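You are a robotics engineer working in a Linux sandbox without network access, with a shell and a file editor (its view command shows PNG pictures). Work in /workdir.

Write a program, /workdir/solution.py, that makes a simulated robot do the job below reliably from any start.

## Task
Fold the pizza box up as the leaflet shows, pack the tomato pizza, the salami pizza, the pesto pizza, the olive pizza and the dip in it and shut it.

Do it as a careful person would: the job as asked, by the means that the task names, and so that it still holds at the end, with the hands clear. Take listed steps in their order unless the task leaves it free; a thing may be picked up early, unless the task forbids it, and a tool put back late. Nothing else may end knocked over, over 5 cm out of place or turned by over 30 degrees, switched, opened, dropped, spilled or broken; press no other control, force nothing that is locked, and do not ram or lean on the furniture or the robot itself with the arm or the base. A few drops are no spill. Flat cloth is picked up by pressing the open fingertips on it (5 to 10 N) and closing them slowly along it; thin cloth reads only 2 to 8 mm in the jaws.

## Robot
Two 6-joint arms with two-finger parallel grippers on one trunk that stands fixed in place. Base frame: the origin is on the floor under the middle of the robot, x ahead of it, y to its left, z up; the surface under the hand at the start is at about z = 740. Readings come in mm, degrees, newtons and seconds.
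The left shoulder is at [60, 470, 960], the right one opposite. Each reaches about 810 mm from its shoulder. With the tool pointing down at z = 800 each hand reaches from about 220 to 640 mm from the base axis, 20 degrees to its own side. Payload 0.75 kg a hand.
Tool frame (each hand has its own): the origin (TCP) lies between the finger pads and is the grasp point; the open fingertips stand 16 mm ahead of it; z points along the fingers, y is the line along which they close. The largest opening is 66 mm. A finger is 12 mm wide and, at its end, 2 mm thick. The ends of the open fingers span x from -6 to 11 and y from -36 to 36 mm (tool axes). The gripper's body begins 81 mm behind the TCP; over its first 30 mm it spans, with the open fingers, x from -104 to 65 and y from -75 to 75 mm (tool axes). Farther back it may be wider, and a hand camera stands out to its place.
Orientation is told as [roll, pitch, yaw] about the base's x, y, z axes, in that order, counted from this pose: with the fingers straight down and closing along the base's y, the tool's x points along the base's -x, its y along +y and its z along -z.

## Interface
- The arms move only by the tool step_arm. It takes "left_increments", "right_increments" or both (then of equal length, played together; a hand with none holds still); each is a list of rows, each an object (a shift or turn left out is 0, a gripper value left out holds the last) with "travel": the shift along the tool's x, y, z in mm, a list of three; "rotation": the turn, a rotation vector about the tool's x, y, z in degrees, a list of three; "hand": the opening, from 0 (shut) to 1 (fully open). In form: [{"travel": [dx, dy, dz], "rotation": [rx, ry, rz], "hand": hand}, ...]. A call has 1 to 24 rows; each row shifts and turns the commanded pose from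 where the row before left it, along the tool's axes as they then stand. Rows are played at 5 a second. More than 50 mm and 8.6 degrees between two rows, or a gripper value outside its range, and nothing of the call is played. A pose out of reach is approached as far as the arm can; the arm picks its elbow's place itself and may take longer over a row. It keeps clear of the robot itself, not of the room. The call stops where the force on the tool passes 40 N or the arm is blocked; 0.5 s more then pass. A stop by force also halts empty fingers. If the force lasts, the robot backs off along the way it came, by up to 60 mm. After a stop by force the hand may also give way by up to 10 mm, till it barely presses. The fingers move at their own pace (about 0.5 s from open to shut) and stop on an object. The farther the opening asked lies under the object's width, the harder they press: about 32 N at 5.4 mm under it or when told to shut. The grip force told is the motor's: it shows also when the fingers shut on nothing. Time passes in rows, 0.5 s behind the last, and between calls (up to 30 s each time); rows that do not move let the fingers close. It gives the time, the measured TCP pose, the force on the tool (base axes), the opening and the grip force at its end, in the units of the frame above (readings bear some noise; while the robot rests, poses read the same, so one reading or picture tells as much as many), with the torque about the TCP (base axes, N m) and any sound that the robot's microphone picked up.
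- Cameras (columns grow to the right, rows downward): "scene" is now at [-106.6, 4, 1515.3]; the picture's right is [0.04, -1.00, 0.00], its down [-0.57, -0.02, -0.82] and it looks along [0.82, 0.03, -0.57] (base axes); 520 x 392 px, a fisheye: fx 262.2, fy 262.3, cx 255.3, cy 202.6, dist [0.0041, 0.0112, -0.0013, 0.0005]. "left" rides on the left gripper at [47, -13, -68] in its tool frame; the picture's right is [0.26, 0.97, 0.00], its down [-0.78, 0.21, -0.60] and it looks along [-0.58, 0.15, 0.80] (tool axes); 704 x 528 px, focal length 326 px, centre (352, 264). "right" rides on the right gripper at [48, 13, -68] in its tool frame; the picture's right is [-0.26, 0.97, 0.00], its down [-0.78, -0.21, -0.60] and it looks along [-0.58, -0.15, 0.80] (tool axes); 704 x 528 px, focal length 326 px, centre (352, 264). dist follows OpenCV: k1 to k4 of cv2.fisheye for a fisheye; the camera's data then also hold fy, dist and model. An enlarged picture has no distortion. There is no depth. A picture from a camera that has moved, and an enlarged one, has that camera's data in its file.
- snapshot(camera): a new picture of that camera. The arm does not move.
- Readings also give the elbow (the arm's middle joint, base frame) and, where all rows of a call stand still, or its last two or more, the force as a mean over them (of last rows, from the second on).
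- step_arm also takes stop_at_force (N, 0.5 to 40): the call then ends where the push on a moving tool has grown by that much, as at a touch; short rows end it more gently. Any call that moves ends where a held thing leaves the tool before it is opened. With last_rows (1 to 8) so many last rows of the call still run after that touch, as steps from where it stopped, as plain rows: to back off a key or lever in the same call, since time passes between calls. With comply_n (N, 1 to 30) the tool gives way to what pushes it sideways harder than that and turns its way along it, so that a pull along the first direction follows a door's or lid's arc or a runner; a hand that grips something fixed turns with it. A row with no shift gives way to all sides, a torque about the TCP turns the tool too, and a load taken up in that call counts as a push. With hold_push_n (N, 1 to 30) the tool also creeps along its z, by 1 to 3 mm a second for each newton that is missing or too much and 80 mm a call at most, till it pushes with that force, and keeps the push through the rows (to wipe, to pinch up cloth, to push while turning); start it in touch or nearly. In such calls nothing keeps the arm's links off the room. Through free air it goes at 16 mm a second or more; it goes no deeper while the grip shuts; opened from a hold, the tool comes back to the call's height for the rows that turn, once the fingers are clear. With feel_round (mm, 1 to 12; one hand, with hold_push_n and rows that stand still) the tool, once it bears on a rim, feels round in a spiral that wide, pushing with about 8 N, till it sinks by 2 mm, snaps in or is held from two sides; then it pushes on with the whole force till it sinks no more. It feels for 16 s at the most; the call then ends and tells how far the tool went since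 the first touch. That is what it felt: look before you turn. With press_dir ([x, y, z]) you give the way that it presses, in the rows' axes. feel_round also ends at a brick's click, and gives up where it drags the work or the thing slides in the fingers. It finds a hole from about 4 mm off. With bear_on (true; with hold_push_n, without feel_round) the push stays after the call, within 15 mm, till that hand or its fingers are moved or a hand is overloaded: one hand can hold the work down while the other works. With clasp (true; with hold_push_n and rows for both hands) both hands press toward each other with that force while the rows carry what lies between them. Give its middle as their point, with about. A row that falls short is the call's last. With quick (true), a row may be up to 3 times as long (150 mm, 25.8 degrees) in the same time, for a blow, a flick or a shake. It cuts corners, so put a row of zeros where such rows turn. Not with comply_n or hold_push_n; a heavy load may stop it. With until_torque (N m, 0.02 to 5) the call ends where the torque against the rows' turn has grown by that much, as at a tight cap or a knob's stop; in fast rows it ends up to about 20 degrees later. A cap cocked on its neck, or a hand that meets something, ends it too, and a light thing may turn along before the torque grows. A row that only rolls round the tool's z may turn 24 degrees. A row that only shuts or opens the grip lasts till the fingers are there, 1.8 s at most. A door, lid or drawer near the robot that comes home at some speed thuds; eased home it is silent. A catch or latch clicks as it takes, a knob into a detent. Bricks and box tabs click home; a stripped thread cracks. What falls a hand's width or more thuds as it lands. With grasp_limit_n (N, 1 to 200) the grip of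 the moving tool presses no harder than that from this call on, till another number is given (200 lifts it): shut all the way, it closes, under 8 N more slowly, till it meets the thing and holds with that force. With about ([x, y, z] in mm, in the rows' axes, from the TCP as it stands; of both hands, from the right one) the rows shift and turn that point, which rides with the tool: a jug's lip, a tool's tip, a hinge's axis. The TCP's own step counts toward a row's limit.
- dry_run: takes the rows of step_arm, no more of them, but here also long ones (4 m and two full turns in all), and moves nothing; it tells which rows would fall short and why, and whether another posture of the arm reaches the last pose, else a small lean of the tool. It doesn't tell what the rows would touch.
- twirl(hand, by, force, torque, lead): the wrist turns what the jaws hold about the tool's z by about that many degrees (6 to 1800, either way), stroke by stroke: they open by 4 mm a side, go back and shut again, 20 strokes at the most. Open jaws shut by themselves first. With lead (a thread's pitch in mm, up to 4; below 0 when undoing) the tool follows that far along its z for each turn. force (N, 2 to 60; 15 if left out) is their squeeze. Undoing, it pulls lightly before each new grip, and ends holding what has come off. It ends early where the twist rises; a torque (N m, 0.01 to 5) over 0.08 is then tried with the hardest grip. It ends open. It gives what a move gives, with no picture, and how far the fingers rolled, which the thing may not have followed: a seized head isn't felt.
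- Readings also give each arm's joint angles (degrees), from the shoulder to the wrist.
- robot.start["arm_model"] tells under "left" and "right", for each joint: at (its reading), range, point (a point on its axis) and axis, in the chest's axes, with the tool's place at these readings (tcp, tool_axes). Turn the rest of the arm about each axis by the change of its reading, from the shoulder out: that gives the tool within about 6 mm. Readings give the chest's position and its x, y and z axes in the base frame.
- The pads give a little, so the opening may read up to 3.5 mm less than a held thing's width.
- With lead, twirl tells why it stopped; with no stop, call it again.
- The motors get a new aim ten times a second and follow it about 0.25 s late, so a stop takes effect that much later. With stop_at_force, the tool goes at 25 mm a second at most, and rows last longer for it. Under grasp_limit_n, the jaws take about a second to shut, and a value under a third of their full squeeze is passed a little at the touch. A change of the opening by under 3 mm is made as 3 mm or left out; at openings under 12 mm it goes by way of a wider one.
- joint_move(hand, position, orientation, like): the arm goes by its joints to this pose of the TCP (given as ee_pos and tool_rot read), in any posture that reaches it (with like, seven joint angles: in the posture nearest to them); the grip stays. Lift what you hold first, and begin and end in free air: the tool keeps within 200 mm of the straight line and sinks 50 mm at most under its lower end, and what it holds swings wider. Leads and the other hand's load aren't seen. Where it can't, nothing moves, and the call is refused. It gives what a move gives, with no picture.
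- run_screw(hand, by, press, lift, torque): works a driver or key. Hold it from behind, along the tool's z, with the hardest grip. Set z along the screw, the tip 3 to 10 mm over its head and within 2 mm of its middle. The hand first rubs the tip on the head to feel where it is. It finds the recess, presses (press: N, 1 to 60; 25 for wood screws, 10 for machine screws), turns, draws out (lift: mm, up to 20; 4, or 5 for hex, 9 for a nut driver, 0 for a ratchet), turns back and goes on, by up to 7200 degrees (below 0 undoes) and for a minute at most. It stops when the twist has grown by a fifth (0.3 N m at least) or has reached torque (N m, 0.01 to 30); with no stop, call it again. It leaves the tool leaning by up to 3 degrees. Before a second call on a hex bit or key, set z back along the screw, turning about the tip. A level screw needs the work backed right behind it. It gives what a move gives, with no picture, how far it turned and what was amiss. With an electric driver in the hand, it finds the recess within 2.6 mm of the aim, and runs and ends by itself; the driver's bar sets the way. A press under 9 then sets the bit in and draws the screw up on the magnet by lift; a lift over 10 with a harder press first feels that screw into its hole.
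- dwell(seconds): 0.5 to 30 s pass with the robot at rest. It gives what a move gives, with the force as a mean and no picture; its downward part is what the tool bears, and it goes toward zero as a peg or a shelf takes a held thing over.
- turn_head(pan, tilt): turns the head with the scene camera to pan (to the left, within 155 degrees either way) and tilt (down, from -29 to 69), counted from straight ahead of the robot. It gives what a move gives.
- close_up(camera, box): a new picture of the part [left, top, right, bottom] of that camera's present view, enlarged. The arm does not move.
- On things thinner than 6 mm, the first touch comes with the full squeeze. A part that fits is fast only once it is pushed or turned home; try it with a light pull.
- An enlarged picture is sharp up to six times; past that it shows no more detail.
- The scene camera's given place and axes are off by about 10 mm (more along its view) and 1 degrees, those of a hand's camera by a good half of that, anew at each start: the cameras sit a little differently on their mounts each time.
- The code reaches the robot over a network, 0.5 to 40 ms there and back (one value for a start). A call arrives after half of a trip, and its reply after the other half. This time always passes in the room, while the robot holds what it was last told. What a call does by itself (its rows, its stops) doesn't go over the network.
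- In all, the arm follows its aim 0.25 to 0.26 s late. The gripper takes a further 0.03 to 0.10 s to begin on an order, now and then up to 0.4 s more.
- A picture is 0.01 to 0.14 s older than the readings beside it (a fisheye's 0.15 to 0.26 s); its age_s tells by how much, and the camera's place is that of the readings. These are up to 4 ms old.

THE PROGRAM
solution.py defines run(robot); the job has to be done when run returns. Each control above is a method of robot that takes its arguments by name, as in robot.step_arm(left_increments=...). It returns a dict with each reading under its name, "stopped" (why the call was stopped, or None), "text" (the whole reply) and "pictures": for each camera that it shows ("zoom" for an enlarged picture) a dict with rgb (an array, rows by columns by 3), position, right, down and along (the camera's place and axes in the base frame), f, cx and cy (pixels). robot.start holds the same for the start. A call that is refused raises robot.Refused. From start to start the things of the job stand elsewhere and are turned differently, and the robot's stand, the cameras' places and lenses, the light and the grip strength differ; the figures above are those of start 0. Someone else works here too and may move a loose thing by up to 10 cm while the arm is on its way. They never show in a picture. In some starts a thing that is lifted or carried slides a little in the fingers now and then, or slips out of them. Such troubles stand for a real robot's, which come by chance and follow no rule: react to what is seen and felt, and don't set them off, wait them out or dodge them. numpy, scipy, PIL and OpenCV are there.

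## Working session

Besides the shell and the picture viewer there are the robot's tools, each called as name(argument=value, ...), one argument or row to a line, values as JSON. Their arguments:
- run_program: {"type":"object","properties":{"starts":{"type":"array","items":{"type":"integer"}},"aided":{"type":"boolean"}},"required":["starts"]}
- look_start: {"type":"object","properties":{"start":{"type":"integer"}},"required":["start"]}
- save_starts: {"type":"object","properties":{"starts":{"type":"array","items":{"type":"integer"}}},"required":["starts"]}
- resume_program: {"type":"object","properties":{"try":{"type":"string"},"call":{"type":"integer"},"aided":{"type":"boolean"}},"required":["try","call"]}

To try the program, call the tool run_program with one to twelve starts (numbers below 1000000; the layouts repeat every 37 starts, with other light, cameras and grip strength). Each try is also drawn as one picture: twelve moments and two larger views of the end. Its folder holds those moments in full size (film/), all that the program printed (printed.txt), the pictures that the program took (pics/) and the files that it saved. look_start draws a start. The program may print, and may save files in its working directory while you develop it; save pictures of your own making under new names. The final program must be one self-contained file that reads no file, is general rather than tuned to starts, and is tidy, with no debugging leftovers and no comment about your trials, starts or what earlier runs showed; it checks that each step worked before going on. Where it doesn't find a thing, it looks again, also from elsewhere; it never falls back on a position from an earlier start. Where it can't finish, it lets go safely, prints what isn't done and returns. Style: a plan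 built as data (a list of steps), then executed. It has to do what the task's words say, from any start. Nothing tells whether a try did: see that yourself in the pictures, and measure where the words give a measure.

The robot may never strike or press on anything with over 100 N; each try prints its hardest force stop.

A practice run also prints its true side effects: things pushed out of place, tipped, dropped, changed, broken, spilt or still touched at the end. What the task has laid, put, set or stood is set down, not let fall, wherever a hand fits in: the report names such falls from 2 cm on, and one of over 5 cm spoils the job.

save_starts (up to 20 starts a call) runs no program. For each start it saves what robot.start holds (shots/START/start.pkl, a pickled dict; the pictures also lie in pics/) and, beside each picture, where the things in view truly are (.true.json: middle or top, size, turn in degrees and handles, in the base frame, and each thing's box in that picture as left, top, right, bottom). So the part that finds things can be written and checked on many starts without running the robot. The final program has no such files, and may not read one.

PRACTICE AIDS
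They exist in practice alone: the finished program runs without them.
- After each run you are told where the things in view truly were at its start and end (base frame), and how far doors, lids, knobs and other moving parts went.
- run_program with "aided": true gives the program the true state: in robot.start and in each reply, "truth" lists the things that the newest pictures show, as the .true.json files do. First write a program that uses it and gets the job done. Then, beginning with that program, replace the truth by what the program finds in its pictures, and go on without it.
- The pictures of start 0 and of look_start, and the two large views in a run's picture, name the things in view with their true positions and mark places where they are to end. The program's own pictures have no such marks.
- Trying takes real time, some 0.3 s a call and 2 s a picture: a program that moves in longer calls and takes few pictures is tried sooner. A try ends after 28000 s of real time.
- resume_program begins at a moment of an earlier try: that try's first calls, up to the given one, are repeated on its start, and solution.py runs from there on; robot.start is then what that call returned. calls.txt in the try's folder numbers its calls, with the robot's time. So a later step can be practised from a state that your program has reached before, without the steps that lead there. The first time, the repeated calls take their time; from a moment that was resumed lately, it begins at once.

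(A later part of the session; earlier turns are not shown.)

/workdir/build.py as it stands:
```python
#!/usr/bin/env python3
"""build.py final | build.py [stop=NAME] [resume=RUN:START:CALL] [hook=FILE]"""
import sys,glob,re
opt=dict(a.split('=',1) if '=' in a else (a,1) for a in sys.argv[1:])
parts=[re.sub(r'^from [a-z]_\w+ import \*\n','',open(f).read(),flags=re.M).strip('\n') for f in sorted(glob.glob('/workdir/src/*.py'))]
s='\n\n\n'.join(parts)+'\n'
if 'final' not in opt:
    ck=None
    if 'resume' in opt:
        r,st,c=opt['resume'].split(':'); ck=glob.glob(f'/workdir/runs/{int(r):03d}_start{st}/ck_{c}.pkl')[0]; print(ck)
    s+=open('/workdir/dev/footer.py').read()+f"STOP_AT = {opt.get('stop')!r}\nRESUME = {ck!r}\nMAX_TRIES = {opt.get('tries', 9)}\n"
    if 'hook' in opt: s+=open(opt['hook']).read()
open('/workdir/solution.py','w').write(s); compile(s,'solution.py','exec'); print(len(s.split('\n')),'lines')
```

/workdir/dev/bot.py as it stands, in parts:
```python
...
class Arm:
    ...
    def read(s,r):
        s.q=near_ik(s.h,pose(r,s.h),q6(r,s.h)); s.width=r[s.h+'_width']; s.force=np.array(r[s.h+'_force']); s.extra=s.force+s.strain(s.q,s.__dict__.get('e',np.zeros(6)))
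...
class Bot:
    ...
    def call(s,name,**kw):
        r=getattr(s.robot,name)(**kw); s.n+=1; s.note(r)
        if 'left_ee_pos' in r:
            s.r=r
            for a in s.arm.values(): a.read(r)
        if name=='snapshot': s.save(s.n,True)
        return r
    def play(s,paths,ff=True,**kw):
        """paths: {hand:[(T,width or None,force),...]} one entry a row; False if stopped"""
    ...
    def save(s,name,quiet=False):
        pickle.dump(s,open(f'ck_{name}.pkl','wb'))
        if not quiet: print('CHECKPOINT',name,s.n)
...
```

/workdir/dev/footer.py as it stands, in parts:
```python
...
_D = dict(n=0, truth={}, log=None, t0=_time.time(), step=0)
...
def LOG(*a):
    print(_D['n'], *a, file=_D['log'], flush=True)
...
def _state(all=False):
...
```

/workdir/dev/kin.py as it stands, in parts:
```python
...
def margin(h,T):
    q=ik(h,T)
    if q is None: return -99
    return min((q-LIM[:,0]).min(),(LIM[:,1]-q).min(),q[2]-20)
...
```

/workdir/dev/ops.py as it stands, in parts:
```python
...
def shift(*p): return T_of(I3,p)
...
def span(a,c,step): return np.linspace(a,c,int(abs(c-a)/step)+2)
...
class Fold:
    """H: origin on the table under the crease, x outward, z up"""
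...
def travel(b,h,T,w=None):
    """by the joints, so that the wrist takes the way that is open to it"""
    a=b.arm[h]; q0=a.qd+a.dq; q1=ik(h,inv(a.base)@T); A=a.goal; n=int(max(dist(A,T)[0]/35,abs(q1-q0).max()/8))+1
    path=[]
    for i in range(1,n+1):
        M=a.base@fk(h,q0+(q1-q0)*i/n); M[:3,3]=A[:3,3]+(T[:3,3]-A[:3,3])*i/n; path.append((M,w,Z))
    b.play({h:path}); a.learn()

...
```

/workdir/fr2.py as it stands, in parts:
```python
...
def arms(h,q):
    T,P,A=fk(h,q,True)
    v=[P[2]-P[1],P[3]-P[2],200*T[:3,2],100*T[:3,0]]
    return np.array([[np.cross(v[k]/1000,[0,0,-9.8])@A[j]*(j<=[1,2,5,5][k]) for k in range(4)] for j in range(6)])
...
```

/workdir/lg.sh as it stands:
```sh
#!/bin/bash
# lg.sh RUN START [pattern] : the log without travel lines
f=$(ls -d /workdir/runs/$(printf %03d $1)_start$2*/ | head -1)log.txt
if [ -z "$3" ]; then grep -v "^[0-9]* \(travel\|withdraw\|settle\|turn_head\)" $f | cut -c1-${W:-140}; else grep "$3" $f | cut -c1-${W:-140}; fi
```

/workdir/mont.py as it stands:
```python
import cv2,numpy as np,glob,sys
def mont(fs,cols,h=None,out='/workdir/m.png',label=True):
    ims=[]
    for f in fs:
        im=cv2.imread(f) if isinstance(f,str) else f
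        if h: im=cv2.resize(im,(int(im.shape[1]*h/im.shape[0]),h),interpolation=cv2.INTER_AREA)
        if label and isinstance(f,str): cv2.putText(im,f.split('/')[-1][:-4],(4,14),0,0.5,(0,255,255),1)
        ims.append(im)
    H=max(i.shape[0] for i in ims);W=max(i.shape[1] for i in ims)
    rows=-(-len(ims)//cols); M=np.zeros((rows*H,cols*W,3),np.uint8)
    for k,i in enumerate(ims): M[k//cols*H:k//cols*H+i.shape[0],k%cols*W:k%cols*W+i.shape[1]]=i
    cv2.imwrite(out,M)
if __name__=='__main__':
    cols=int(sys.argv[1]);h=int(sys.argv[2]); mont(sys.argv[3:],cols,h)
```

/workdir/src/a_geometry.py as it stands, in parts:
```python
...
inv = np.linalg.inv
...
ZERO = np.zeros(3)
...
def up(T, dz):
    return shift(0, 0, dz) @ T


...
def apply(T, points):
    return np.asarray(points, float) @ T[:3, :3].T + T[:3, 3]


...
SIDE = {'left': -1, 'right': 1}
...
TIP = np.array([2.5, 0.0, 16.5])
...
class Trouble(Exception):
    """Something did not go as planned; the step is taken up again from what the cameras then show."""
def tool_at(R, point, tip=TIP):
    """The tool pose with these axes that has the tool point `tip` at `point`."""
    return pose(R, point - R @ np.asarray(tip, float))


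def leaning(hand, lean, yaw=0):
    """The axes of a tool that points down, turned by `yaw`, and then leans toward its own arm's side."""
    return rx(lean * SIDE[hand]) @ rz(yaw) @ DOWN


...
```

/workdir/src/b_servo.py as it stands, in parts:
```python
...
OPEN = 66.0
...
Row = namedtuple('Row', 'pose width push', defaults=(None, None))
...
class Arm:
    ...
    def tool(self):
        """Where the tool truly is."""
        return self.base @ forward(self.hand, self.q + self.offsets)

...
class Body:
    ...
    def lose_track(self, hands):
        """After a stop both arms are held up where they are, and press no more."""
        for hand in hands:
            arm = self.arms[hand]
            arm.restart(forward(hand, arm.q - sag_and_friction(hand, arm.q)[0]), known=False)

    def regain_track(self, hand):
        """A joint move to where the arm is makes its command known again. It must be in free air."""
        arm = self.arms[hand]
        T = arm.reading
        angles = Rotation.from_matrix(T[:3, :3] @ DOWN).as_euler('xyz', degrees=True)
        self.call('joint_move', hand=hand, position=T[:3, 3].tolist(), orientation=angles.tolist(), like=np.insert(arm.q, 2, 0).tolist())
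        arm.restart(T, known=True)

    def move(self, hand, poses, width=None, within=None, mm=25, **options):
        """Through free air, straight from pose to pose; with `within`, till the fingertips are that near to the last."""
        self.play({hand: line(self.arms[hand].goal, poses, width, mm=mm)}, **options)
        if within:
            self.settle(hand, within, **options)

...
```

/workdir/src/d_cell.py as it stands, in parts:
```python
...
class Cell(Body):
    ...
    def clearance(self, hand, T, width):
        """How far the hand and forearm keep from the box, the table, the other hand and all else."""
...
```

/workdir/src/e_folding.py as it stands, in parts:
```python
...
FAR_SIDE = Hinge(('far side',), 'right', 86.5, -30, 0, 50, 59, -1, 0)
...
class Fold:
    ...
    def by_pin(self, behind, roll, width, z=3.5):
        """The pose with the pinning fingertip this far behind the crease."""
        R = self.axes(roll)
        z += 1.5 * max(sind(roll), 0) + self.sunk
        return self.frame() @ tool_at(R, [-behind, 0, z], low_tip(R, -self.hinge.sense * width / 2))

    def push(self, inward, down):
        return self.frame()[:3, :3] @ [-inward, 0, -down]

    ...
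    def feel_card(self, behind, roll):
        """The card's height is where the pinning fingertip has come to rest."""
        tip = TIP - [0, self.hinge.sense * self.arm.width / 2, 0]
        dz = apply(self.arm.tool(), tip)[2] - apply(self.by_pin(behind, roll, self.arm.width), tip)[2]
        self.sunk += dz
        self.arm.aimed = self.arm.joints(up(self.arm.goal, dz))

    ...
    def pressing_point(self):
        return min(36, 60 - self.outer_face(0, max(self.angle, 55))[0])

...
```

View /workdir/runs/100_start14/film.png

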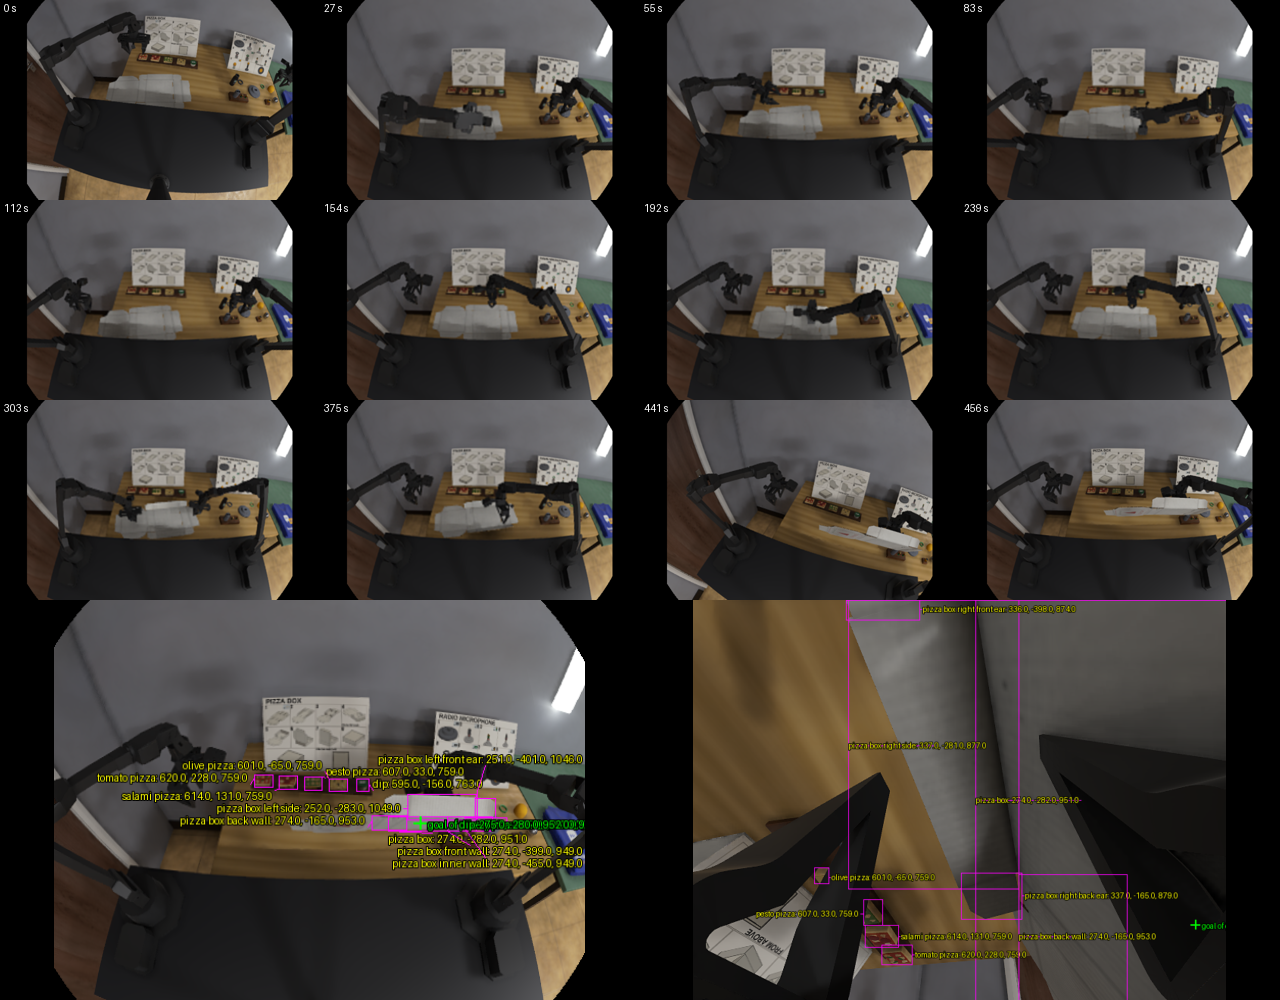

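```bash
cd /workdir && W=190 ./lg.sh 100 14 | tail -45; grep -n "" runs/100_start14/calls.txt | sed -n 288,310p | cut -c1-220
```

```text
233 LOOK [386.7 -47.4 740. ] 8.2  m898/0 rms0.46 ns=21.6(nan)
233 ==== RESULT 175 raise the near side ns=22(nan)  t375
233 ==== ATTEMPT raise the near side 
236 LOOK [387.6 -47.5 740. ] 8.3  m562/0 rms0.26
237 come_down r:e[-0.4 -0.5  0.3] F[0. 1. 1.] w61.9 g0.0  
238 come_down r:e[-0.4 -1.6 -0.4] F[-2. -2. 14.] w61.9 g0.1  
239 bear_down r:e[-0.1 -1.6 -0. ] F[ 0. -3. 23.] w61.7 g0.0  
240 lift_edge r:e[-0.5 -1.3  0.1] F[-5. -7. 26.] w54.5 g0.0  
241 roll_edge r:e[ 0.4 -1.1 -0.4] F[-4. -6. 26.] w52.0 g8.9  
242 roll_edge r:e[-0.1 -1.2 -0. ] F[-6. -6. 26.] w50.8 g9.7  
243 roll_edge r:e[-0.1 -1.2 -0.6] F[-7. -6. 27.] w49.0 g8.6  
244 roll_edge r:e[-0.2 -1.1 -0.4] F[-6. -6. 27.] w46.8 g8.3  
245 roll_edge r:e[-1.  -1.5 -0.2] F[-7. -8. 28.] w45.4 g7.7  
246 hold r:e[-1.  -1.5 -0.2] F[-5. -3. 28.] w45.2 g9.3  
247 hold  
248 let_go r:e[15.5  3.2  8.9] F[-2. -2.  1.] w40.3 g0.1  stopped in row 2 (right hand): the held thing left the tool; the commanded pose is now the measured one
249 let_go r:e[-0.  -0.3 -0.5] F[2. 2. 2.] w65.3 g0.1  
250 let_go r:e[-0.2  0.3 -2.3] F[-1. -0. -2.] w65.5 g0.0  
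261 LOOK [394.3 -45.1 740. ] 8.3  m764/0 rms0.44 ns=38.1(nan)
261 ==== RESULT 233 raise the near side ns=38(nan)  t406
261 ==== ATTEMPT raise the near side 
264 LOOK [394.6 -45.1 740. ] 8.4  m520/0 rms0.27
265 come_down r:e[ 0.6 -0.2 -0.9] F[1. 0. 1.] w56.5 g0.1  
266 come_down r:e[ 1.1 -0.5 -0.5] F[-0. -3. 21.] w56.2 g0.1  
267 stroke r:e[ 0.3 -0.8  0. ] F[-3. -6. 22.] w48.1 g0.1  
268 stroke r:e[ 0.5 -0.8 -0. ] F[-4. -6. 23.] w44.6 g0.1  
269 stroke r:e[ 0.1 -0.8  0.2] F[-2. -4. 22.] w40.9 g0.7  
270 stroke r:e[-1.7 -1.1  0.7] F[-6. -4. 25.] w31.3 g0.1  
271 stroke r:e[-1.4 -1.5 -1. ] F[-1. -3. 21.] w22.0 g0.1  
272 hold r:e[-1.5 -1.4 -1. ] F[-2. -2. 20.] w22.0 g0.0  
273 hold  
274 let_go r:e[ 1.6 -0.4  0.3] F[3. 3. 1.] w65.9 g0.1  
275 let_go r:e[0.4 1.4 0.4] F[ 0. -0. -2.] w65.9 g0.0  
280 LOOK [397.3 -45.2 740. ] 8.0  m870/0 rms0.40 ns=61.6(nan)
280 ==== RESULT 261 raise the near side ns=62(nan) ok t440
280 ==== ATTEMPT square the far side 
283 LOOK [397.6 -45.2 740. ] 8.0  m444/0 rms0.29
284 come_down r:e[-0.  -2.1 -1.2] F[-1. -0.  1.] w65.9 g0.0  
287 come_down r:e[-0.4 -1.9 -0.2] F[ 1. -2. 19.] w66.1 g0.2  
288 stroke r:e[ 0.3 -1.8 -0.6] F[ 6.  4. 14.] w56.2 g0.0  
289 stroke r:e[ 1.1 -1.7  0.4] F[ 4.  3. 15.] w52.0 g0.1  
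290 stroke r:e[ 1.9 -1.6  0.6] F[ 0.  0. 21.] w40.5 g0.1  
291 stroke r:e[ 1.3 -1.   1. ] F[-2. -0.  5.] w25.6 g1.3  stopped in row 4 (right hand): the force on the tool passed its limit at 40 N (the readings are from after the stop); th
292 back_out r:e[-0.7 -3.  -5.2] F[ 2.  3. -2.] w65.7 g0.4  
324 END 
288:288 416.0 s step_arm
289:289 417.3 s step_arm
290:290 419.1 s step_arm
291:291 420.8 s step_arm
292:292 424.1 s step_arm
293:293 425.3 s step_arm
294:294 426.0 s step_arm
295:295 426.7 s joint_move
296:296 427.4 s step_arm
297:297 430.4 s step_arm
298:298 431.1 s step_arm
299:299 431.9 s joint_move
300:300 432.6 s step_arm
301:301 432.6 s close_up
302:302 432.6 s snapshot
303:303 432.7 s snapshot
304:304 433.4 s close_up
305:305 433.5 s snapshot
306:306 433.5 s snapshot
307:307 437.6 s turn_head
308:308 440.7 s dwell
309:309 440.7 s snapshot
310:310 440.7 s close_up
```

```bash
cd /workdir && W=190 ./lg.sh 99 6 | tail -40
```

```text
246 ==== ATTEMPT raise the near side fs=68 ns=39 box389,-27,742,11,0
249 LOOK [387.  -25.7 740. ] 11.2 d[-2.   1.3] 0.2 m344/0 rms0.30 ns=35.1(39)
250 drag l:e[-0.7 -0.3 -0.1] F[ 2. -4.  9.] w0.0 g17.5 r:e[-0.1 -0.8 -0.3] F[ 0. -3. 18.] w0.0 g18.2  
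251 drag l:e[-1.1 -0.1 -0.2] F[-8.  4. 15.] w0.0 g17.0 r:e[ 2.3 -2.3  0.3] F[ 9.  2. 11.] w0.0 g18.3 box380,-33,742,7,0 
252 drag l:e[-0.3 -0.2  0.1] F[-4.  0.  5.] w0.0 g17.7 r:e[ 1.4 -2.1  0.1] F[ 8. -5. 20.] w0.0 g17.9  
253 drag l:e[ 0.3 -1.4  1.2] F[ 1.  0. -2.] w0.0 g17.6 r:e[-1.1  0.7  0.1] F[-0.  0. -2.] w0.0 g17.9 box379,-33,742,7,0 
260 LOOK [377.  -31.4 740. ] 7.3 d[-2.   1.6] 0.3 m894/0 rms0.41 ns=35.3(39)
263 LOOK [377.1 -31.4 740. ] 7.3 d[-1.9  1.6] 0.3 m531/0 rms0.31 ns=35.1(39)
264 come_down r:e[ 1.5  1.7 -0.4] F[2. 1. 1.] w57.4 g0.0  
268 come_down r:e[ 0.  -0.  -0.8] F[-1. -2. 18.] w57.0 g0.0  
269 stroke r:e[-0.2 -0.1 -0.2] F[-4. -5. 22.] w48.8 g0.1  
270 stroke r:e[-1.3 -0.2  0.1] F[-5. -4. 24.] w47.7 g0.1 ns=56 box379,-33,741,7,0 
271 stroke r:e[-0.8 -0.2  0.6] F[-5. -7. 25.] w43.7 g0.4 ns=79 
272 stroke r:e[-3.9 -0.6  0. ] F[-9. -6. 25.] w31.4 g0.1 ns=100 
273 stroke r:e[-3.3 -1.2 -1.2] F[-7. -6. 21.] w23.7 g0.0 ns=111 box379,-34,742,7,0 
274 hold r:e[-3.4 -1.1 -1.1] F[-8. -5. 20.] w23.7 g0.0  
275 hold box379,-34,741,7,0 
276 let_go r:e[1.2 1.4 0.4] F[ 3.  4. -0.] w65.9 g0.0 ns=62 box385,-32,741,6,0 
277 let_go r:e[-0.6  0.8  0.1] F[-1. -0. -2.] w65.9 g0.1 box385,-32,742,6,0 
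282 LOOK [383.2 -30.5 740. ] 6.9 d[-1.8  1.5] 0.9 m1017/0 rms0.35 ns=58.2(62)
282 ==== RESULT 246 raise the near side ns=58(62) ok t447
282 ==== ATTEMPT square the far side fs=68 ns=62 box385,-32,742,6,0
285 LOOK [383.2 -30.5 740. ] 6.8 d[-1.8  1.5] 0.8 m348/0 rms0.25 ns=58.1(62)
286 drag l:e[-1.1  0.6 -0.5] F[ 0.  0. 12.] w0.0 g17.8 r:e[-0.8  0.8 -0.5] F[-3. -3. 18.] w0.0 g17.4  
287 drag l:e[-2.2  0.7  0.4] F[ 4. -0.  8.] w0.0 g17.3 r:e[ 0.8 -1.4  0.1] F[ 8.  0. 11.] w0.0 g17.6 box366,-33,742,4,0 
288 drag l:e[ 0.4 -0.3  1.7] F[-0.  0. -3.] w0.0 g17.3 r:e[ 0.4  0.2 -0.2] F[-0.  0. -2.] w0.0 g17.3 box365,-33,742,3,0 
295 LOOK [363.6 -31.3 740. ] 4.0 d[-1.4  1.7] 1.0 m983/0 rms0.37 ns=58.1(62)
298 LOOK [363.5 -31.6 740. ] 4.0 d[-1.5  1.4] 1.0 m491/0 rms0.28 ns=58.3(62)
299 come_down r:e[ 0.9 -1.1 -1.2] F[1. 0. 1.] w65.5 g0.0  
303 come_down r:e[ 1.  -1.3 -0.8] F[ 5.  3. 17.] w65.5 g0.0 box365,-33,741,3,0 
304 stroke r:e[ 0.8 -1.2 -0.1] F[ 4.  4. 14.] w55.1 g0.1 fs=70 box366,-33,741,4,0 
305 stroke r:e[ 0.9 -1.3 -0.1] F[ 6.  4. 13.] w50.3 g0.1 fs=93 
306 stroke r:e[ 0.7 -1.2  0.5] F[-0. -0. 24.] w40.3 g0.1 fs=117 
307 stroke r:e[ 2.1 -1.8  0.3] F[ 3.  2. 20.] w24.8 g0.0 fs=137 ffe=-7 fbe=-7 box367,-34,741,3,0 
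308 stroke r:e[ 2.  -1.4  1.3] F[-1. -0. 18.] w19.2 g10.9 fs=147 ffe=-28 fbe=-28 box367,-34,741,4,0 
309 hold r:e[ 2.  -1.4  1.2] F[-3.  0. 22.] w18.9 g10.4  
310 hold fs=150 ffe=-42 fbe=-42 
311 let_go r:e[-22.9  -3.1  -1.6] F[-2. -2.  5.] w23.7 g0.6 fs=139 ffe=-18 fbe=-18 box366,-35,742,4,0 stopped in row 2 (right hand): the force on the tool passed its limit at 40 N (the readi
312 back_out r:e[-0.3 -2.1 -5. ] F[ 2.  4. -2.] w38.5 g1.9 bw=-22 fs=120 ffe=-19 fbe=-19 box327,-38,796,4,1 
344 END bw=-29 fs=88 ffe=-19 fbe=-19 ns=62 box275,-281,952,0,64
```

```bash
cd /workdir && for d in runs/09[5-9]_* runs/100_*; do [ -f $d/log.txt ] && grep -B2 "passed its limit\|blocked" $d/log.txt | cut -c1-150 | sed "s|^|${d#runs/} |" | sed 's/stopped in //; s/the force on the tool passed its limit//; s/(the readings.*//' ; done | grep -v -- "--$" | head -120
```

```text
098_start4 292 stroke r:e[-3.  -0.5  0.9] F[-6. -6. 26.] w41.3 g0.1 ns=115 
098_start4 293 stroke r:e[-3.9 -1.   0.8] F[-6. -7. 29.] w24.0 g0.1 fw=-0 ns=136 nfe=-5 nbe=-5 box345,-36,741,3,0 
098_start4 294 stroke r:e[-4.  -1.   0.6] F[2. 2. 0.] w19.2 g14.9 ns=145 nfe=-23 nbe=-23 box346,-36,742,3,0 row 3 (right hand): the force on the tool 
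099_start6 232 stroke r:e[-1.9 -1.1  0.4] F[-5. -5. 23.] w48.5 g0.0 ns=54 box374,-31,741,11,0 
099_start6 233 stroke r:e[-3.1 -0.6  0.6] F[-7. -5. 25.] w39.6 g12.9 ns=71 box378,-29,742,11,0 
099_start6 234 stroke r:e[-7.1 -1.7  1. ] F[4. 3. 5.] w42.2 g9.3 ns=73 box379,-30,742,11,0 row 3 (right hand):  
099_start6 309 hold r:e[ 2.  -1.4  1.2] F[-3.  0. 22.] w18.9 g10.4  
099_start6 310 hold fs=150 ffe=-42 fbe=-42 
099_start6 311 let_go r:e[-22.9  -3.1  -1.6] F[-2. -2.  5.] w23.7 g0.6 fs=139 ffe=-18 fbe=-18 box366,-35,742,4,0 row 2 (right hand): the force on the 
099_start8 132 lift_edge r:e[-0.9 -1.2 -0.2] F[ 4.  1. 19.] w54.8 g0.1  
099_start8 133 roll_edge r:e[-1.5 -1.2 -0.4] F[ 4.  1. 19.] w52.9 g9.8 fs=30 
099_start8 134 roll_edge r:e[ 1.2 -2.2  1. ] F[ 0. -1.  3.] w56.7 g0.1 fs=21 box335,-49,741,-9,0 row 3 (right hand): the force on the tool passed its 
099_start8 229 hold r:e[-5.4 -0.6 -0.6] F[-7. -2. 27.] w47.0 g10.1 box373,-30,742,6,0 
099_start8 230 hold  
099_start8 231 let_go r:e[4.4 1.5 7.3] F[-2. -2. 10.] w58.2 g0.0 ns=20 box375,-29,742,6,0 row 2 (right hand):  a
099_start8 898 tuck_flap r:e[0.6 0.6 2. ] F[ 3.  2. -2.] w0.0 g19.1 bw=87 lid=79 flap=87 fbe=90 box340,-39,741,3,0 tom381,17,752,-85,0 pes298,-86,752,-86,0 oli38
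099_start8 899 tuck_flap r:e[-0.3 -0.9 -0.3] F[-3. -3.  1.] w0.0 g19.6  
099_start8 900 shut r:e[ 6.  12.9 34.8] F[-1. -1.  6.] w0.0 g19.8 wt=95 iw=85 bw=86 lid=80 flap=85 row 13 (right hand): the force on the tool passed i
099_start8 936 tuck_flap r:e[0.1 0.7 1. ] F[ 2.  3. -2.] w0.0 g19.7 bw=87 lid=79 flap=83 box341,-42,741,3,0 tom382,14,752,-85,0 pes298,-89,752,-86,0 oli387,-84,7
099_start8 937 tuck_flap r:e[ 0.4 -0.9 -1. ] F[-2. -3.  1.] w0.0 g18.9  
099_start8 938 shut r:e[ 6.3 12.7 33.5] F[ 0. -1.  4.] w0.0 g19.3 lid=80 flap=78 pes299,-89,752,-86,0 row 13 (right hand): the force on the tool passe
099_start8 972 tuck_flap l:e[ 9.7 -5.7 20. ] F[ 1.  8. 27.] w55.4 g3.9 flap=49 box350,-48,741,1,0 tom393,1,752,-84,0 pes306,-93,752,-88,0 oli394,-91,752,-89,0 di
099_start8 973 tuck_flap l:e[ 9.8 -5.4 19.3] F[ 0.  7. 29.] w55.9 g5.1 lid=68 flap=48 box350,-48,742,1,0 tom393,1,753,-84,0 sal302,-3,753,-93,0 pes306,-92,753,-8
099_start8 974 tuck_flap l:e[ 9.6 -6.4 19.4] F[0. 0. 6.] w54.2 g1.0 box350,-47,741,1,0 tom393,1,752,-84,0 sal302,-3,752,-93,0 pes306,-92,752,-88,0 oli395,-90,752
099_start9 246 settle r:e[1.7 0.9 1.8] F[ 3.  3. -2.] w66.0 g0.0  
099_start9 247 settle r:e[1.3 0.5 1.4] F[ 4.  4. -0.] w66.0 g0.0  
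099_start9 248 come_down r:e[-0.3 -1.2 -1. ] F[-2. -3. -0.] w66.0 g0.0  row 3 (right hand):  at 40 N (the readin
100_start13 382 stroke r:e[0.8 0.8 0.4] F[-0.  1. 22.] w26.2 g0.2  
100_start13 383 stroke r:e[2.2 1.1 2.3] F[-3. -2. 25.] w18.9 g9.0  
100_start13 384 stroke r:e[1.3 1.4 1.5] F[-0. -0.  3.] w17.8 g13.6  row 1 (right hand):  at 40 N 
100_start14 142 stroke r:e[ 5.2 -1.9  5.5] F[-2. -3.  8.] w33.5 g8.2  row 4 (right hand): the held thing left the tool; the commanded pose is now the m
100_start14 143 stroke r:e[ 6.1 -2.3  3.7] F[ 2. -5. 27.] w39.8 g14.0  
100_start14 144 stroke r:e[ 7.1 -0.8  8.8] F[ 0. -1.  1.] w39.4 g0.9  row 2 (right hand):  at 44 N 
100_start14 289 stroke r:e[ 1.1 -1.7  0.4] F[ 4.  3. 15.] w52.0 g0.1  
100_start14 290 stroke r:e[ 1.9 -1.6  0.6] F[ 0.  0. 21.] w40.5 g0.1  
100_start14 291 stroke r:e[ 1.3 -1.   1. ] F[-2. -0.  5.] w25.6 g1.3  row 4 (right hand):  at 40 N 
100_start18 211 hold r:e[-0.9 -0.3  0.1] F[-7. -4. 27.] w52.5 g9.0  
100_start18 212 hold  
100_start18 213 let_go r:e[7.6 0.5 4.3] F[-1.  0.  7.] w44.5 g0.1  row 2 (right hand):  at 40 N 
100_start18 302 stroke r:e[ 1.1 -0.3  0.1] F[-0. -0. 22.] w39.7 g0.1  
100_start18 303 stroke r:e[ 1.2 -0.1  0.2] F[ 2. -0. 20.] w23.5 g0.9  
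100_start18 304 stroke r:e[0.9 0.1 1.4] F[-3. -1.  4.] w19.4 g14.0  row 3 (right hand):  at 40 N 
100_start19 270 stroke r:e[-0.1 -0.5  0.4] F[ 0.  1. 20.] w42.5 g0.1  
100_start19 271 stroke r:e[ 0.6 -0.9  0.4] F[ 1.  1. 25.] w25.0 g0.1  
100_start19 272 stroke r:e[ 1.7 -0.7  1.7] F[-1. -2.  5.] w19.9 g12.1  row 4 (right hand):  at 40 N 
```

```bash
cd /workdir && cat > hook_stuck.py <<'EOF'
def HOOK(cell):
    from PIL import Image
    for a in cell.arms.values(): a.read(cell.robot.start)
    cell.lose_track(SIDE)
    arm = cell.arms['right']
    def shot(n):
        p = cell.call('snapshot', camera='right')['pictures']['right']; Image.fromarray(p['rgb']).save(f'r{n}.png')
        p = cell.call('snapshot', camera='left')['pictures']['left']; Image.fromarray(p['rgb']).save(f'l{n}.png')
        LOG('shot', n, _state(True), apply(inv(cell.box.frame) @ arm.tool(), TIP + [0, arm.width / 2, 0]), arm.width, arm.force)
    T = arm.tool(); tip = apply(T, TIP + [0, arm.width / 2, 0])
    R = leaning('left', 62, 0)
    for yaw in (0, 90, -90):
        L = tool_at(leaning('left', 62, yaw), tip, apply(cell.arms['left'].mount, [0, -30, 190]))
        LOG(yaw, L[:3, 3], margin('left', [L]), cell.clearance('left', L, 66))
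        if margin('left', [L]) > 0 and cell.clearance('left', L, 66) > 5: break
    cell.travel('left', L)
    shot(0)
    ws = span(arm.width, 66, 8); w0 = arm.width
    poses = [T @ shift(0, -(w - w0) / 2, 0) for w in ws]
    cell.play({'right': [Row(P, w, ZERO) for P, w in zip(poses + poses[-1:], [None, *ws])]}, squeeze=200)
    shot(1)
    T = poses[-1]
    for i, dz in enumerate((4, 10, 25)):
        cell.move('right', [up(T, dz)])
        shot(2 + i)
    raise Trouble('end of hook')
EOF
./build.py resume=100:14:280 hook=hook_stuck.py
```

```text
/workdir/runs/100_start14/ck_280.pkl
2316 lines
```

resume_program(
  try="100_start14",
  call=291,
  aided=true,
)

```text
start 14: the program ran to its end; ended at 436 s after 17 calls; force stops 2, the hardest at 44 N; side effects: supper box is still touched; supper box right back ear is still touched; picture: runs/101_start14/film.png
truly, at the start (base frame, mm): pizza box middle [337.0, 64.0, 741.0], turned 6.0 degrees; tomato pizza middle [620.0, 228.0, 759.0], turned -91.0 degrees; pizza box inside top [337.0, 66.0, 743.0], turned 6.0 degrees; salami pizza middle [614.0, 131.0, 759.0], turned -96.0 degrees; pesto pizza middle [607.0, 33.0, 759.0], turned -92.0 degrees; olive pizza middle [601.0, -65.0, 759.0], turned -97.0 degrees; dip middle [595.0, -156.0, 763.0], turned -94.0 degrees; microphone capsule middle [348.0, -772.0, 763.0], turned -180.0 degrees; microphone dock middle [428.0, -657.0, 755.0], turned -90.0 degrees; capsule holder middle [348.0, -772.0, 748.0], turned -90.0 degrees; slim battery middle [348.0, -539.0, 769.0], turned -180.0 degrees; slim battery middle [348.0, -499.0, 769.0], turned -180.0 degrees; channel ring middle [498.0, -772.0, 744.0], turned -180.0 degrees; pizza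 box back wall middle [324.0, 180.0, 741.0], turned to -0.0 degrees (shut 90.0, open 0.0); pizza box right back ear middle [435.0, 192.0, 741.0], turned to 0.0 degrees (shut 90.0, open 0.0); cell holder middle [348.0, -487.0, 753.0], turned -90.0 degrees
truly, at the end (base frame, mm): pizza box middle [396.0, -49.0, 755.0], turned 6.0 degrees; tomato pizza middle [620.0, 228.0, 759.0], turned -91.0 degrees; pizza box inside top [396.0, -48.0, 756.0], turned 6.0 degrees; salami pizza middle [614.0, 131.0, 759.0], turned -96.0 degrees; pesto pizza middle [607.0, 33.0, 759.0], turned -92.0 degrees; olive pizza middle [601.0, -65.0, 759.0], turned -97.0 degrees; dip middle [595.0, -156.0, 763.0], turned -94.0 degrees; pizza box right side middle [464.0, -40.0, 772.0], turned to 136.5 degrees (shut 90.0, open 0.0); pizza box right front ear middle [478.0, -156.0, 786.0], turned to -4.1 degrees (shut 90.0, open 0.0); pizza box back wall middle [384.0, 66.0, 743.0], turned to 2.5 degrees (shut 90.0, open 0.0); pizza box right back ear middle [453.0, 75.0, 760.0], turned to -3.3 degrees (shut 90.0, open 0.0); pizza box front wall middle [409.0, -165.0, 768.0], turned to 0.7 degrees (shut 90.0, open 0.0); pizza box wall top middle [412.0, -193.0, 771.0], turned to 0.1 degrees (shut 90.0, open 0.0); pizza box left side middle [299.0, -57.0, 777.0], turned to 64.8 degrees (shut 90.0, open 0.0); pizza box inner wall middle [415.0, -220.0, 775.0], turned to 0.2 degrees (shut 90.0, open 0.0); pizza box lid middle [372.0, 177.0, 741.0], turned to 3.8 degrees (shut 90.0, open 0.0)
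truly, parts that move: pizza box back wall turns from 90 (shut) to 0 (open) degrees: -0 at the start, -1.5 to 2.5 on the way, 2.5 at the end; pizza box right back ear turns from 90 (shut) to 0 (open) degrees: 0 at the start, -8.8 to 0 on the way, -3.3 at the end; pizza box lid flap turns from 90 (shut) to 0 (open) degrees: -0 at the start, -0 to 0.3 on the way, 0.3 at the end; pizza box lid turns from 90 (shut) to 0 (open) degrees: -0 at the start, -0.7 to 3.8 on the way, 3.8 at the end; pizza box left lid wing turns from 90 (shut) to 0 (open) degrees: 0 at the start, 0 to 0.1 on the way, 0.1 at the end; pizza box right lid wing turns from 90 (shut) to 0 (open) degrees: 0 at the start, 0 to 0.1 on the way, 0.1 at the end; pizza box left back ear turns from 90 (shut) to 0 (open) degrees: 0 at the start, 0 to 0 on the way, -0 at the end; pizza box left side turns from 90 (shut) to 0 (open) degrees: 0 at the start, 0 to 116 on the way, 64.8 at the end
square the far side: end of hook
calls 297 first not done: square the far side
```

```bash
cd /workdir && cat runs/101_start14/log.txt | cut -c1-200; python3 mont.py 3 400 runs/101_start14/r0.png runs/101_start14/r1.png runs/101_start14/r4.png runs/101_start14/l0.png runs/101_start14/l1.png runs/101_start14/l4.png
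```

```text
280 0 [417.1  12.5 799.8] 23.24741161953758 11.616250860918171
281 travel l:e[-42.1 150.9 106.6] F[-2.  1.  2.] w66.1 g0.1 fw=1 bw=1 fs=136 ffe=-4 fbe=-4 ns=65 box395,-44,746,9,2 
282 travel l:e[-35.  123.7  91.8] F[ 0. -1.  0.] w66.1 g0.0 fs=141 ffe=-9 fbe=-9 box395,-45,748,9,3 stopped in row 3 (right hand): the held thing left the tool; the commanded pose is now the measured 
283 travel l:e[-1.2 -3.3  7.3] F[-7.  7. 12.] w64.8 g0.1 bw=2 fs=137 ffe=-6 fbe=-2 box398,-47,744,8,1 
285 shot 0 bw=2 fs=137 ffe=-6 fbe=-2 ns=65 box398,-47,744,8,1 [ 54.6 -34.8   7. ] 24.5 [ 1.1 -2.9  1.4]
286 HOOK r:e[ 3.1 -3.7 -0.6] F[ 2.  1. -4.] w66.1 g0.5 bw=3 fs=135 ffe=-3 fbe=-0 box397,-47,742,7,0 
288 shot 1 bw=3 fs=135 ffe=-3 ns=65 box397,-47,742,7,0 [ 53.5 -35.1   3.8] 66.1 [ 2.3  0.6 -4.5]
289 HOOK r:e[ 2.6 -4.4 -4.2] F[ 5.  5. -5.] w65.9 g0.0  
291 shot 2 bw=3 fs=135 ffe=-2 ns=65 box397,-48,742,7,0 [ 52.9 -35.7   4.4] 65.9 [ 5.1  4.9 -5. ]
292 HOOK r:e[ 2.1 -5.4 -7.7] F[ 4.  5. -7.] w66.1 g0.3 bw=2 box397,-48,744,7,1 
294 shot 3 bw=2 fs=135 ffe=-2 ns=65 box396,-48,744,7,1 [ 52.3 -36.7   6.8] 66.1 [ 4.4  4.9 -7.3]
295 HOOK r:e[ 1.4 -6.6 -9.1] F[ 4.  1. -6.] w66.1 g0.1 bw=-2 fs=136 ffe=-4 fbe=-3 box396,-49,754,6,6 
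297 shot 4 bw=-2 fs=136 ffe=-4 fbe=-3 ns=65 box396,-49,755,6,6 [ 51.3 -38.1  20.5] 66.1 [ 3.9  1.4 -6.2]
297 END bw=-2 fs=136 ffe=-4 fbe=-3 ns=65 box396,-49,755,6,6
```

View /workdir/m.png

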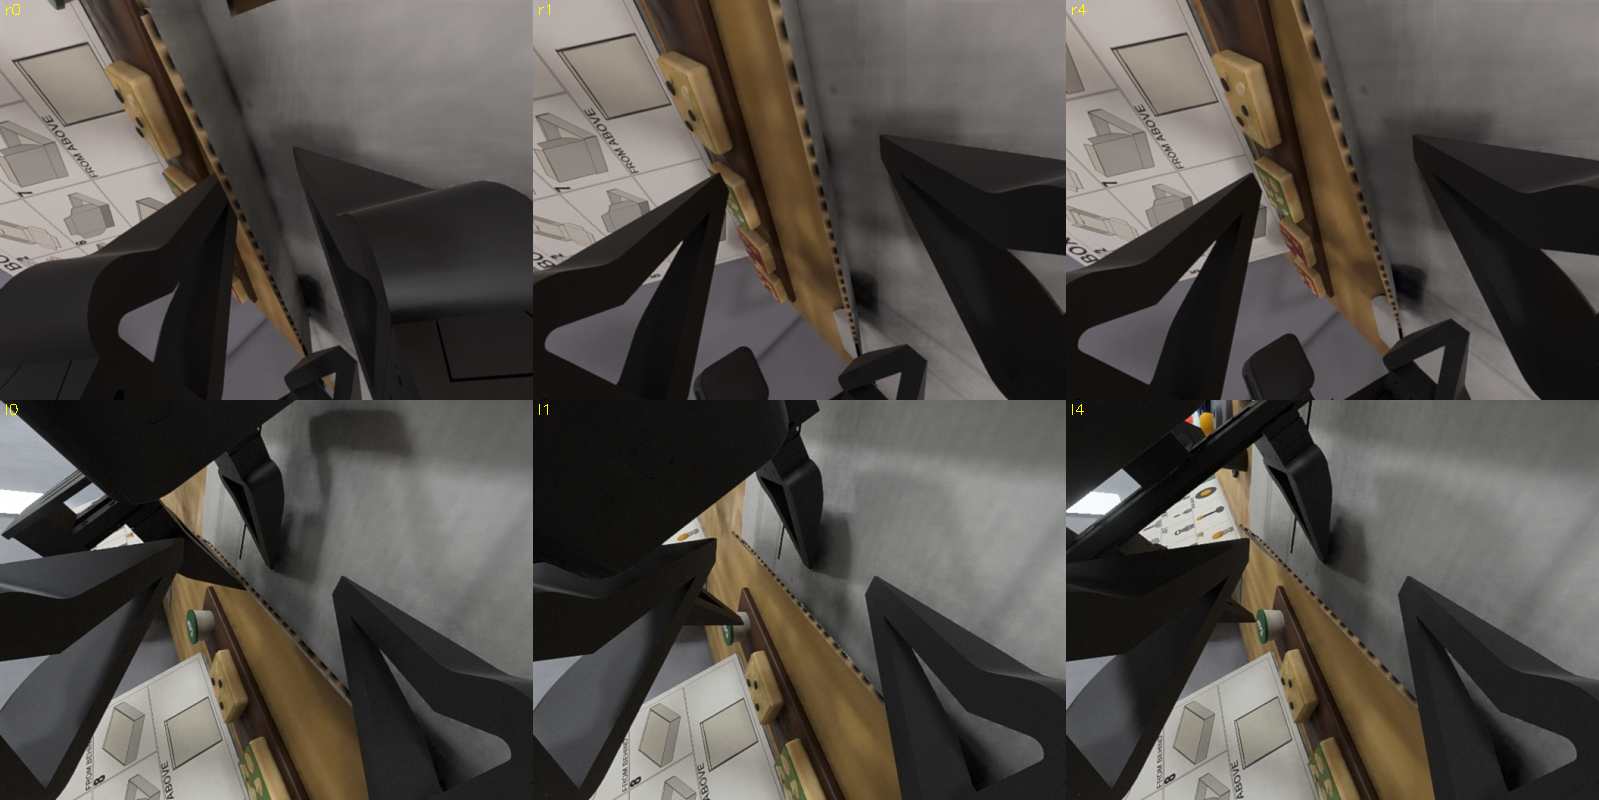

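```bash
cd /workdir && cat > hook_stuck.py <<'EOF'
def HOOK(cell):
    for a in cell.arms.values(): a.read(cell.robot.start)
    cell.lose_track(SIDE)
    arm = cell.arms['right']
    def shot(n):
        cell.call('snapshot', camera='right')
        LOG('shot', n, _state(True), apply(inv(cell.box.frame) @ arm.tool(), TIP + [0, arm.width / 2, 0]), arm.width, arm.force)
    fold = Fold(cell, FAR_SIDE); behind = fold.pressing_point()
    shot(0)
    fold.feel_card(behind, 49); LOG('sunk', fold.sunk, behind)
    path = [(49, w) for w in span(arm.width, OPEN, 8)]
    jaws = [None, None] + [w for _, w in path[1:]]
    fold.play([Row(fold.by_pin(behind, r, w), jaw, fold.push(0, 4)) for (r, w), jaw in zip(path + path[-1:], jaws)], squeeze=200)
    shot(1)
    for r in (42, 35, 28, 20, 10, 0):
        fold.play([Row(fold.by_pin(behind, r, OPEN), None, fold.push(0, 4))])
        shot(r)
    T = arm.tool()
    for i, dz in enumerate((6, 15, 30)):
        cell.move('right', [up(T, dz)])
        shot(2 + i)
    raise Trouble('end of hook')
EOF
./build.py resume=100:14:280 hook=hook_stuck.py
```

```text
/workdir/runs/100_start14/ck_280.pkl
2312 lines
```

resume_program(
  try="100_start14",
  call=291,
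  aided=true,
)

```text
start 14: the program ran to its end; ended at 431 s after 21 calls; force stops 1, the hardest at 40 N; side effects: none; picture: runs/102_start14/film.png
truly, at the start (base frame, mm): pizza box middle [337.0, 64.0, 741.0], turned 6.0 degrees; tomato pizza middle [620.0, 228.0, 759.0], turned -91.0 degrees; pizza box inside top [337.0, 66.0, 743.0], turned 6.0 degrees; salami pizza middle [614.0, 131.0, 759.0], turned -96.0 degrees; pesto pizza middle [607.0, 33.0, 759.0], turned -92.0 degrees; olive pizza middle [601.0, -65.0, 759.0], turned -97.0 degrees; dip middle [595.0, -156.0, 763.0], turned -94.0 degrees; microphone capsule middle [348.0, -772.0, 763.0], turned -180.0 degrees; microphone dock middle [428.0, -657.0, 755.0], turned -90.0 degrees; capsule holder middle [348.0, -772.0, 748.0], turned -90.0 degrees; slim battery middle [348.0, -539.0, 769.0], turned -180.0 degrees; slim battery middle [348.0, -499.0, 769.0], turned -180.0 degrees; channel ring middle [498.0, -772.0, 744.0], turned -180.0 degrees; pizza box back wall middle [324.0, 180.0, 741.0], turned to -0.0 degrees (shut 90.0, open 0.0); pizza box right back ear middle [435.0, 192.0, 741.0], turned to 0.0 degrees (shut 90.0, open 0.0); cell holder middle [348.0, -487.0, 753.0], turned -90.0 degrees
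truly, at the end (base frame, mm): pizza box middle [393.0, -42.0, 742.0], turned 8.0 degrees; tomato pizza middle [620.0, 228.0, 759.0], turned -91.0 degrees; pizza box inside top [393.0, -40.0, 743.0], turned 8.0 degrees; salami pizza middle [614.0, 131.0, 759.0], turned -96.0 degrees; pesto pizza middle [607.0, 33.0, 759.0], turned -92.0 degrees; olive pizza middle [601.0, -65.0, 759.0], turned -97.0 degrees; dip middle [595.0, -156.0, 763.0], turned -94.0 degrees; pizza box right side middle [501.0, -26.0, 753.0], turned to 26.6 degrees (shut 90.0, open 0.0); pizza box right front ear middle [518.0, -142.0, 753.0], turned to 0.0 degrees (shut 90.0, open 0.0); pizza box front wall middle [411.0, -157.0, 742.0], turned to 0.6 degrees (shut 90.0, open 0.0); pizza box wall top middle [415.0, -185.0, 742.0], turned to -0.1 degrees (shut 90.0, open 0.0); pizza box right back ear middle [484.0, 89.0, 753.0], turned to 0.0 degrees (shut 90.0, open 0.0); pizza box inner wall middle [419.0, -213.0, 742.0], turned to 0.1 degrees (shut 90.0, open 0.0); pizza box back wall middle [376.0, 74.0, 741.0], turned to -0.0 degrees (shut 90.0, open 0.0); serving board middle [616.0, 38.0, 745.0], turned -94.0 degrees; pizza box left side middle [297.0, -56.0, 764.0], turned to 65.1 degrees (shut 90.0, open 0.0)
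truly, parts that move: pizza box back wall turns from 90 (shut) to 0 (open) degrees: -0 at the start, -0.1 to -0 on the way, -0 at the end; pizza box right back ear turns from 90 (shut) to 0 (open) degrees: 0 at the start, -4.7 to 0 on the way, 0 at the end; pizza box right side turns from 90 (shut) to 0 (open) degrees: 135.8 at the start, -0 to 135.8 on the way, 26.6 at the end; pizza box right front ear turns from 90 (shut) to 0 (open) degrees: -4.7 at the start, -4.7 to -0 on the way, 0 at the end; pizza box front wall turns from 90 (shut) to 0 (open) degrees: 0.9 at the start, 0.6 to 0.9 on the way, 0.6 at the end; pizza box wall top turns from 90 (shut) to 0 (open) degrees: -0.1 at the start, -0.1 to -0.1 on the way, -0.1 at the end; pizza box left side turns from 90 (shut) to 0 (open) degrees: 65.2 at the start, 65.1 to 65.2 on the way, 65.1 at the end; pizza box inner wall turns from 90 (shut) to 0 (open) degrees: 0.1 at the start, 0.1 to 0.1 on the way, 0.1 at the end
square the far side: end of hook
calls 301 first not done: square the far side
```

```bash
cd /workdir && cat runs/102_start14/log.txt | cut -c1-200
```

```text
281 shot 0 fw=1 fs=136 ffe=-5 fbe=-5 ns=65 box393,-45,742,9,0 [ 50.7 -31.4   4. ] 25.6 [-2.  -1.   4.9]
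281 sunk -0.586484332162172 36
282 HOOK r:e[-1.5 -0.2 -0.1] F[-0.  1.  2.] w65.2 g0.0 fs=74 ffe=-2 fbe=-1 box392,-43,741,8,0 
283 shot 1 fs=74 ffe=-2 fbe=-1 ns=65 box392,-43,741,8,0 [ 49.2 -29.4   4.3] 65.2 [-0.4  0.8  2. ]
284 HOOK r:e[-1.4  0.1  0.5] F[-0. -0.  2.] w65.2 g0.0 fs=72 
285 shot 42 fs=72 ffe=-2 fbe=-1 ns=65 box392,-43,741,8,0 [ 49.4 -29.1   4.7] 65.2 [-0.5 -0.2  2.4]
286 HOOK r:e[-1.9  1.4  0.2] F[-6. -6. 14.] w65.2 g0.0 fs=65 box393,-42,741,9,0 
287 shot 35 fs=65 ffe=-2 fbe=-1 ns=65 box393,-42,741,9,0 [ 49.2 -28.4   4.1] 65.2 [-6.1 -6.3 13.8]
288 HOOK r:e[-1.7  1.8  0.5] F[-6. -5. 13.] w65.3 g0.1 fs=55 
289 shot 28 fs=55 ffe=-2 fbe=-1 ns=65 box393,-42,741,9,0 [ 49.5 -28.1   4.1] 65.3 [-6.4 -5.4 13.3]
290 HOOK r:e[-1.4  1.8  0.4] F[-4. -3. 11.] w65.3 g0.1 fs=42 box393,-42,741,8,0 
291 shot 20 fs=42 ffe=-2 fbe=-1 ns=65 box393,-42,741,8,0 [ 49.7 -28.    3.7] 65.3 [-3.9 -3.4 10.9]
292 HOOK r:e[-1.2  1.6  0.7] F[-4. -3. 11.] w65.9 g0.6 fs=22 
293 shot 10 fs=22 ffe=-2 fbe=-1 ns=65 box393,-42,741,8,0 [ 49.6 -28.2   3.7] 65.9 [-3.8 -3.3 11.4]
294 HOOK r:e[-0.9  1.7  0.7] F[-2. -2. 11.] w66.1 g1.0 fs=-0 ffe=-0 fbe=-0 
295 shot 0 ns=65 box393,-42,741,8,0 [ 49.8 -28.2   3.6] 66.1 [-2.4 -2.3 10.7]
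296 HOOK r:e[-1.1 -0.3 -3. ] F[ 4.  4. -1.] w65.5 g0.1 fs=7 
297 shot 2 fs=7 ns=65 box393,-42,742,8,0 [ 49.  -28.3   6.6] 65.5 [ 3.7  4.  -0.6]
298 HOOK r:e[-1.6 -0.  -3.9] F[ 0.  0. -1.] w65.5 g0.0 fs=21 box393,-42,741,8,0 
299 shot 3 fs=21 ns=65 box393,-42,742,8,0 [ 48.6 -27.9  14.9] 65.5 [ 0.   0.4 -1.4]
300 HOOK r:e[-1.4 -0.3 -4. ] F[ 1.  2. -1.] w65.5 g0.0 fs=27 
301 shot 4 fs=27 ns=65 box393,-42,742,8,0 [ 48.7 -28.2  29.7] 65.5 [ 1.1  1.6 -1.3]
301 END fs=27 ns=65 box393,-42,742,8,0
```

```bash
cd /workdir && cat > hook_stuck.py <<'EOF'
def HOOK(cell):
    for a in cell.arms.values(): a.read(cell.robot.start)
    cell.lose_track(SIDE)
    arm = cell.arms['right']
    def shot(*n):
        cell.call('snapshot', camera='right')
        LOG('shot', n, _state(True), apply(inv(cell.box.frame) @ arm.tool(), TIP + [0, arm.width / 2, 0]), arm.width, arm.force)
        return _D['truth']['pizza box']['centre'][2] > 743.5
    fold = Fold(cell, FAR_SIDE); behind = fold.pressing_point()
    fold.feel_card(behind, 49)
    path = [(49, w) for w in span(arm.width, OPEN, 8)]
    jaws = [None, None] + [w for _, w in path[1:]]
    fold.play([Row(fold.by_pin(behind, r, w), jaw, fold.push(0, 4)) for (r, w), jaw in zip(path + path[-1:], jaws)], squeeze=200)
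    def lifted(r, what):
        cell.move('right', [fold.by_pin(behind, r, OPEN, 20)])
        s = shot(what, r)
        fold.play([Row(fold.by_pin(behind, r, OPEN, 10)), Row(fold.by_pin(behind, r, OPEN), None, fold.push(0, 4))])
        return s
    for r in (49, 44, 39, 34, 28, 20):
        fold.play([Row(fold.by_pin(behind, r, OPEN), None, fold.push(0, 4))])
        if not lifted(r, 'freed?'): break
    cell.move('right', [fold.by_pin(behind, r, OPEN, 70)])
    cell.regain_track('right')
    behind = 70
    for r in (30, 40, 49):
        cell.move('right', [fold.by_pin(behind, r, OPEN, 20)])
        for P in (12, 18, 24):
            try:
                fold.play([Row(fold.by_pin(behind, r, OPEN, 8)), Row(fold.by_pin(behind, r, OPEN), None, fold.push(0, 6))])
                fold.feel_card(behind, r); s0 = fold.sunk
                fold.play([Row(fold.by_pin(behind, r, OPEN), None, fold.push(0, P))] * 3)
                fold.feel_card(behind, r); LOG('sunk', r, P, round(s0, 2), round(fold.sunk, 2), arm.force)
                fold.play([Row(fold.by_pin(behind, r, OPEN), None, fold.push(0, 4))])
            except Trouble as t: LOG(t)
            if lifted(r, P):
                for q in (r - 7, r - 14, r - 21, r - 14, r - 7, r):
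                    fold.play([Row(fold.by_pin(behind, q, OPEN), None, fold.push(0, 4))])
    raise Trouble('end of hook')
EOF
./build.py resume=100:14:280 hook=hook_stuck.py
```

```text
/workdir/runs/100_start14/ck_280.pkl
2328 lines
```

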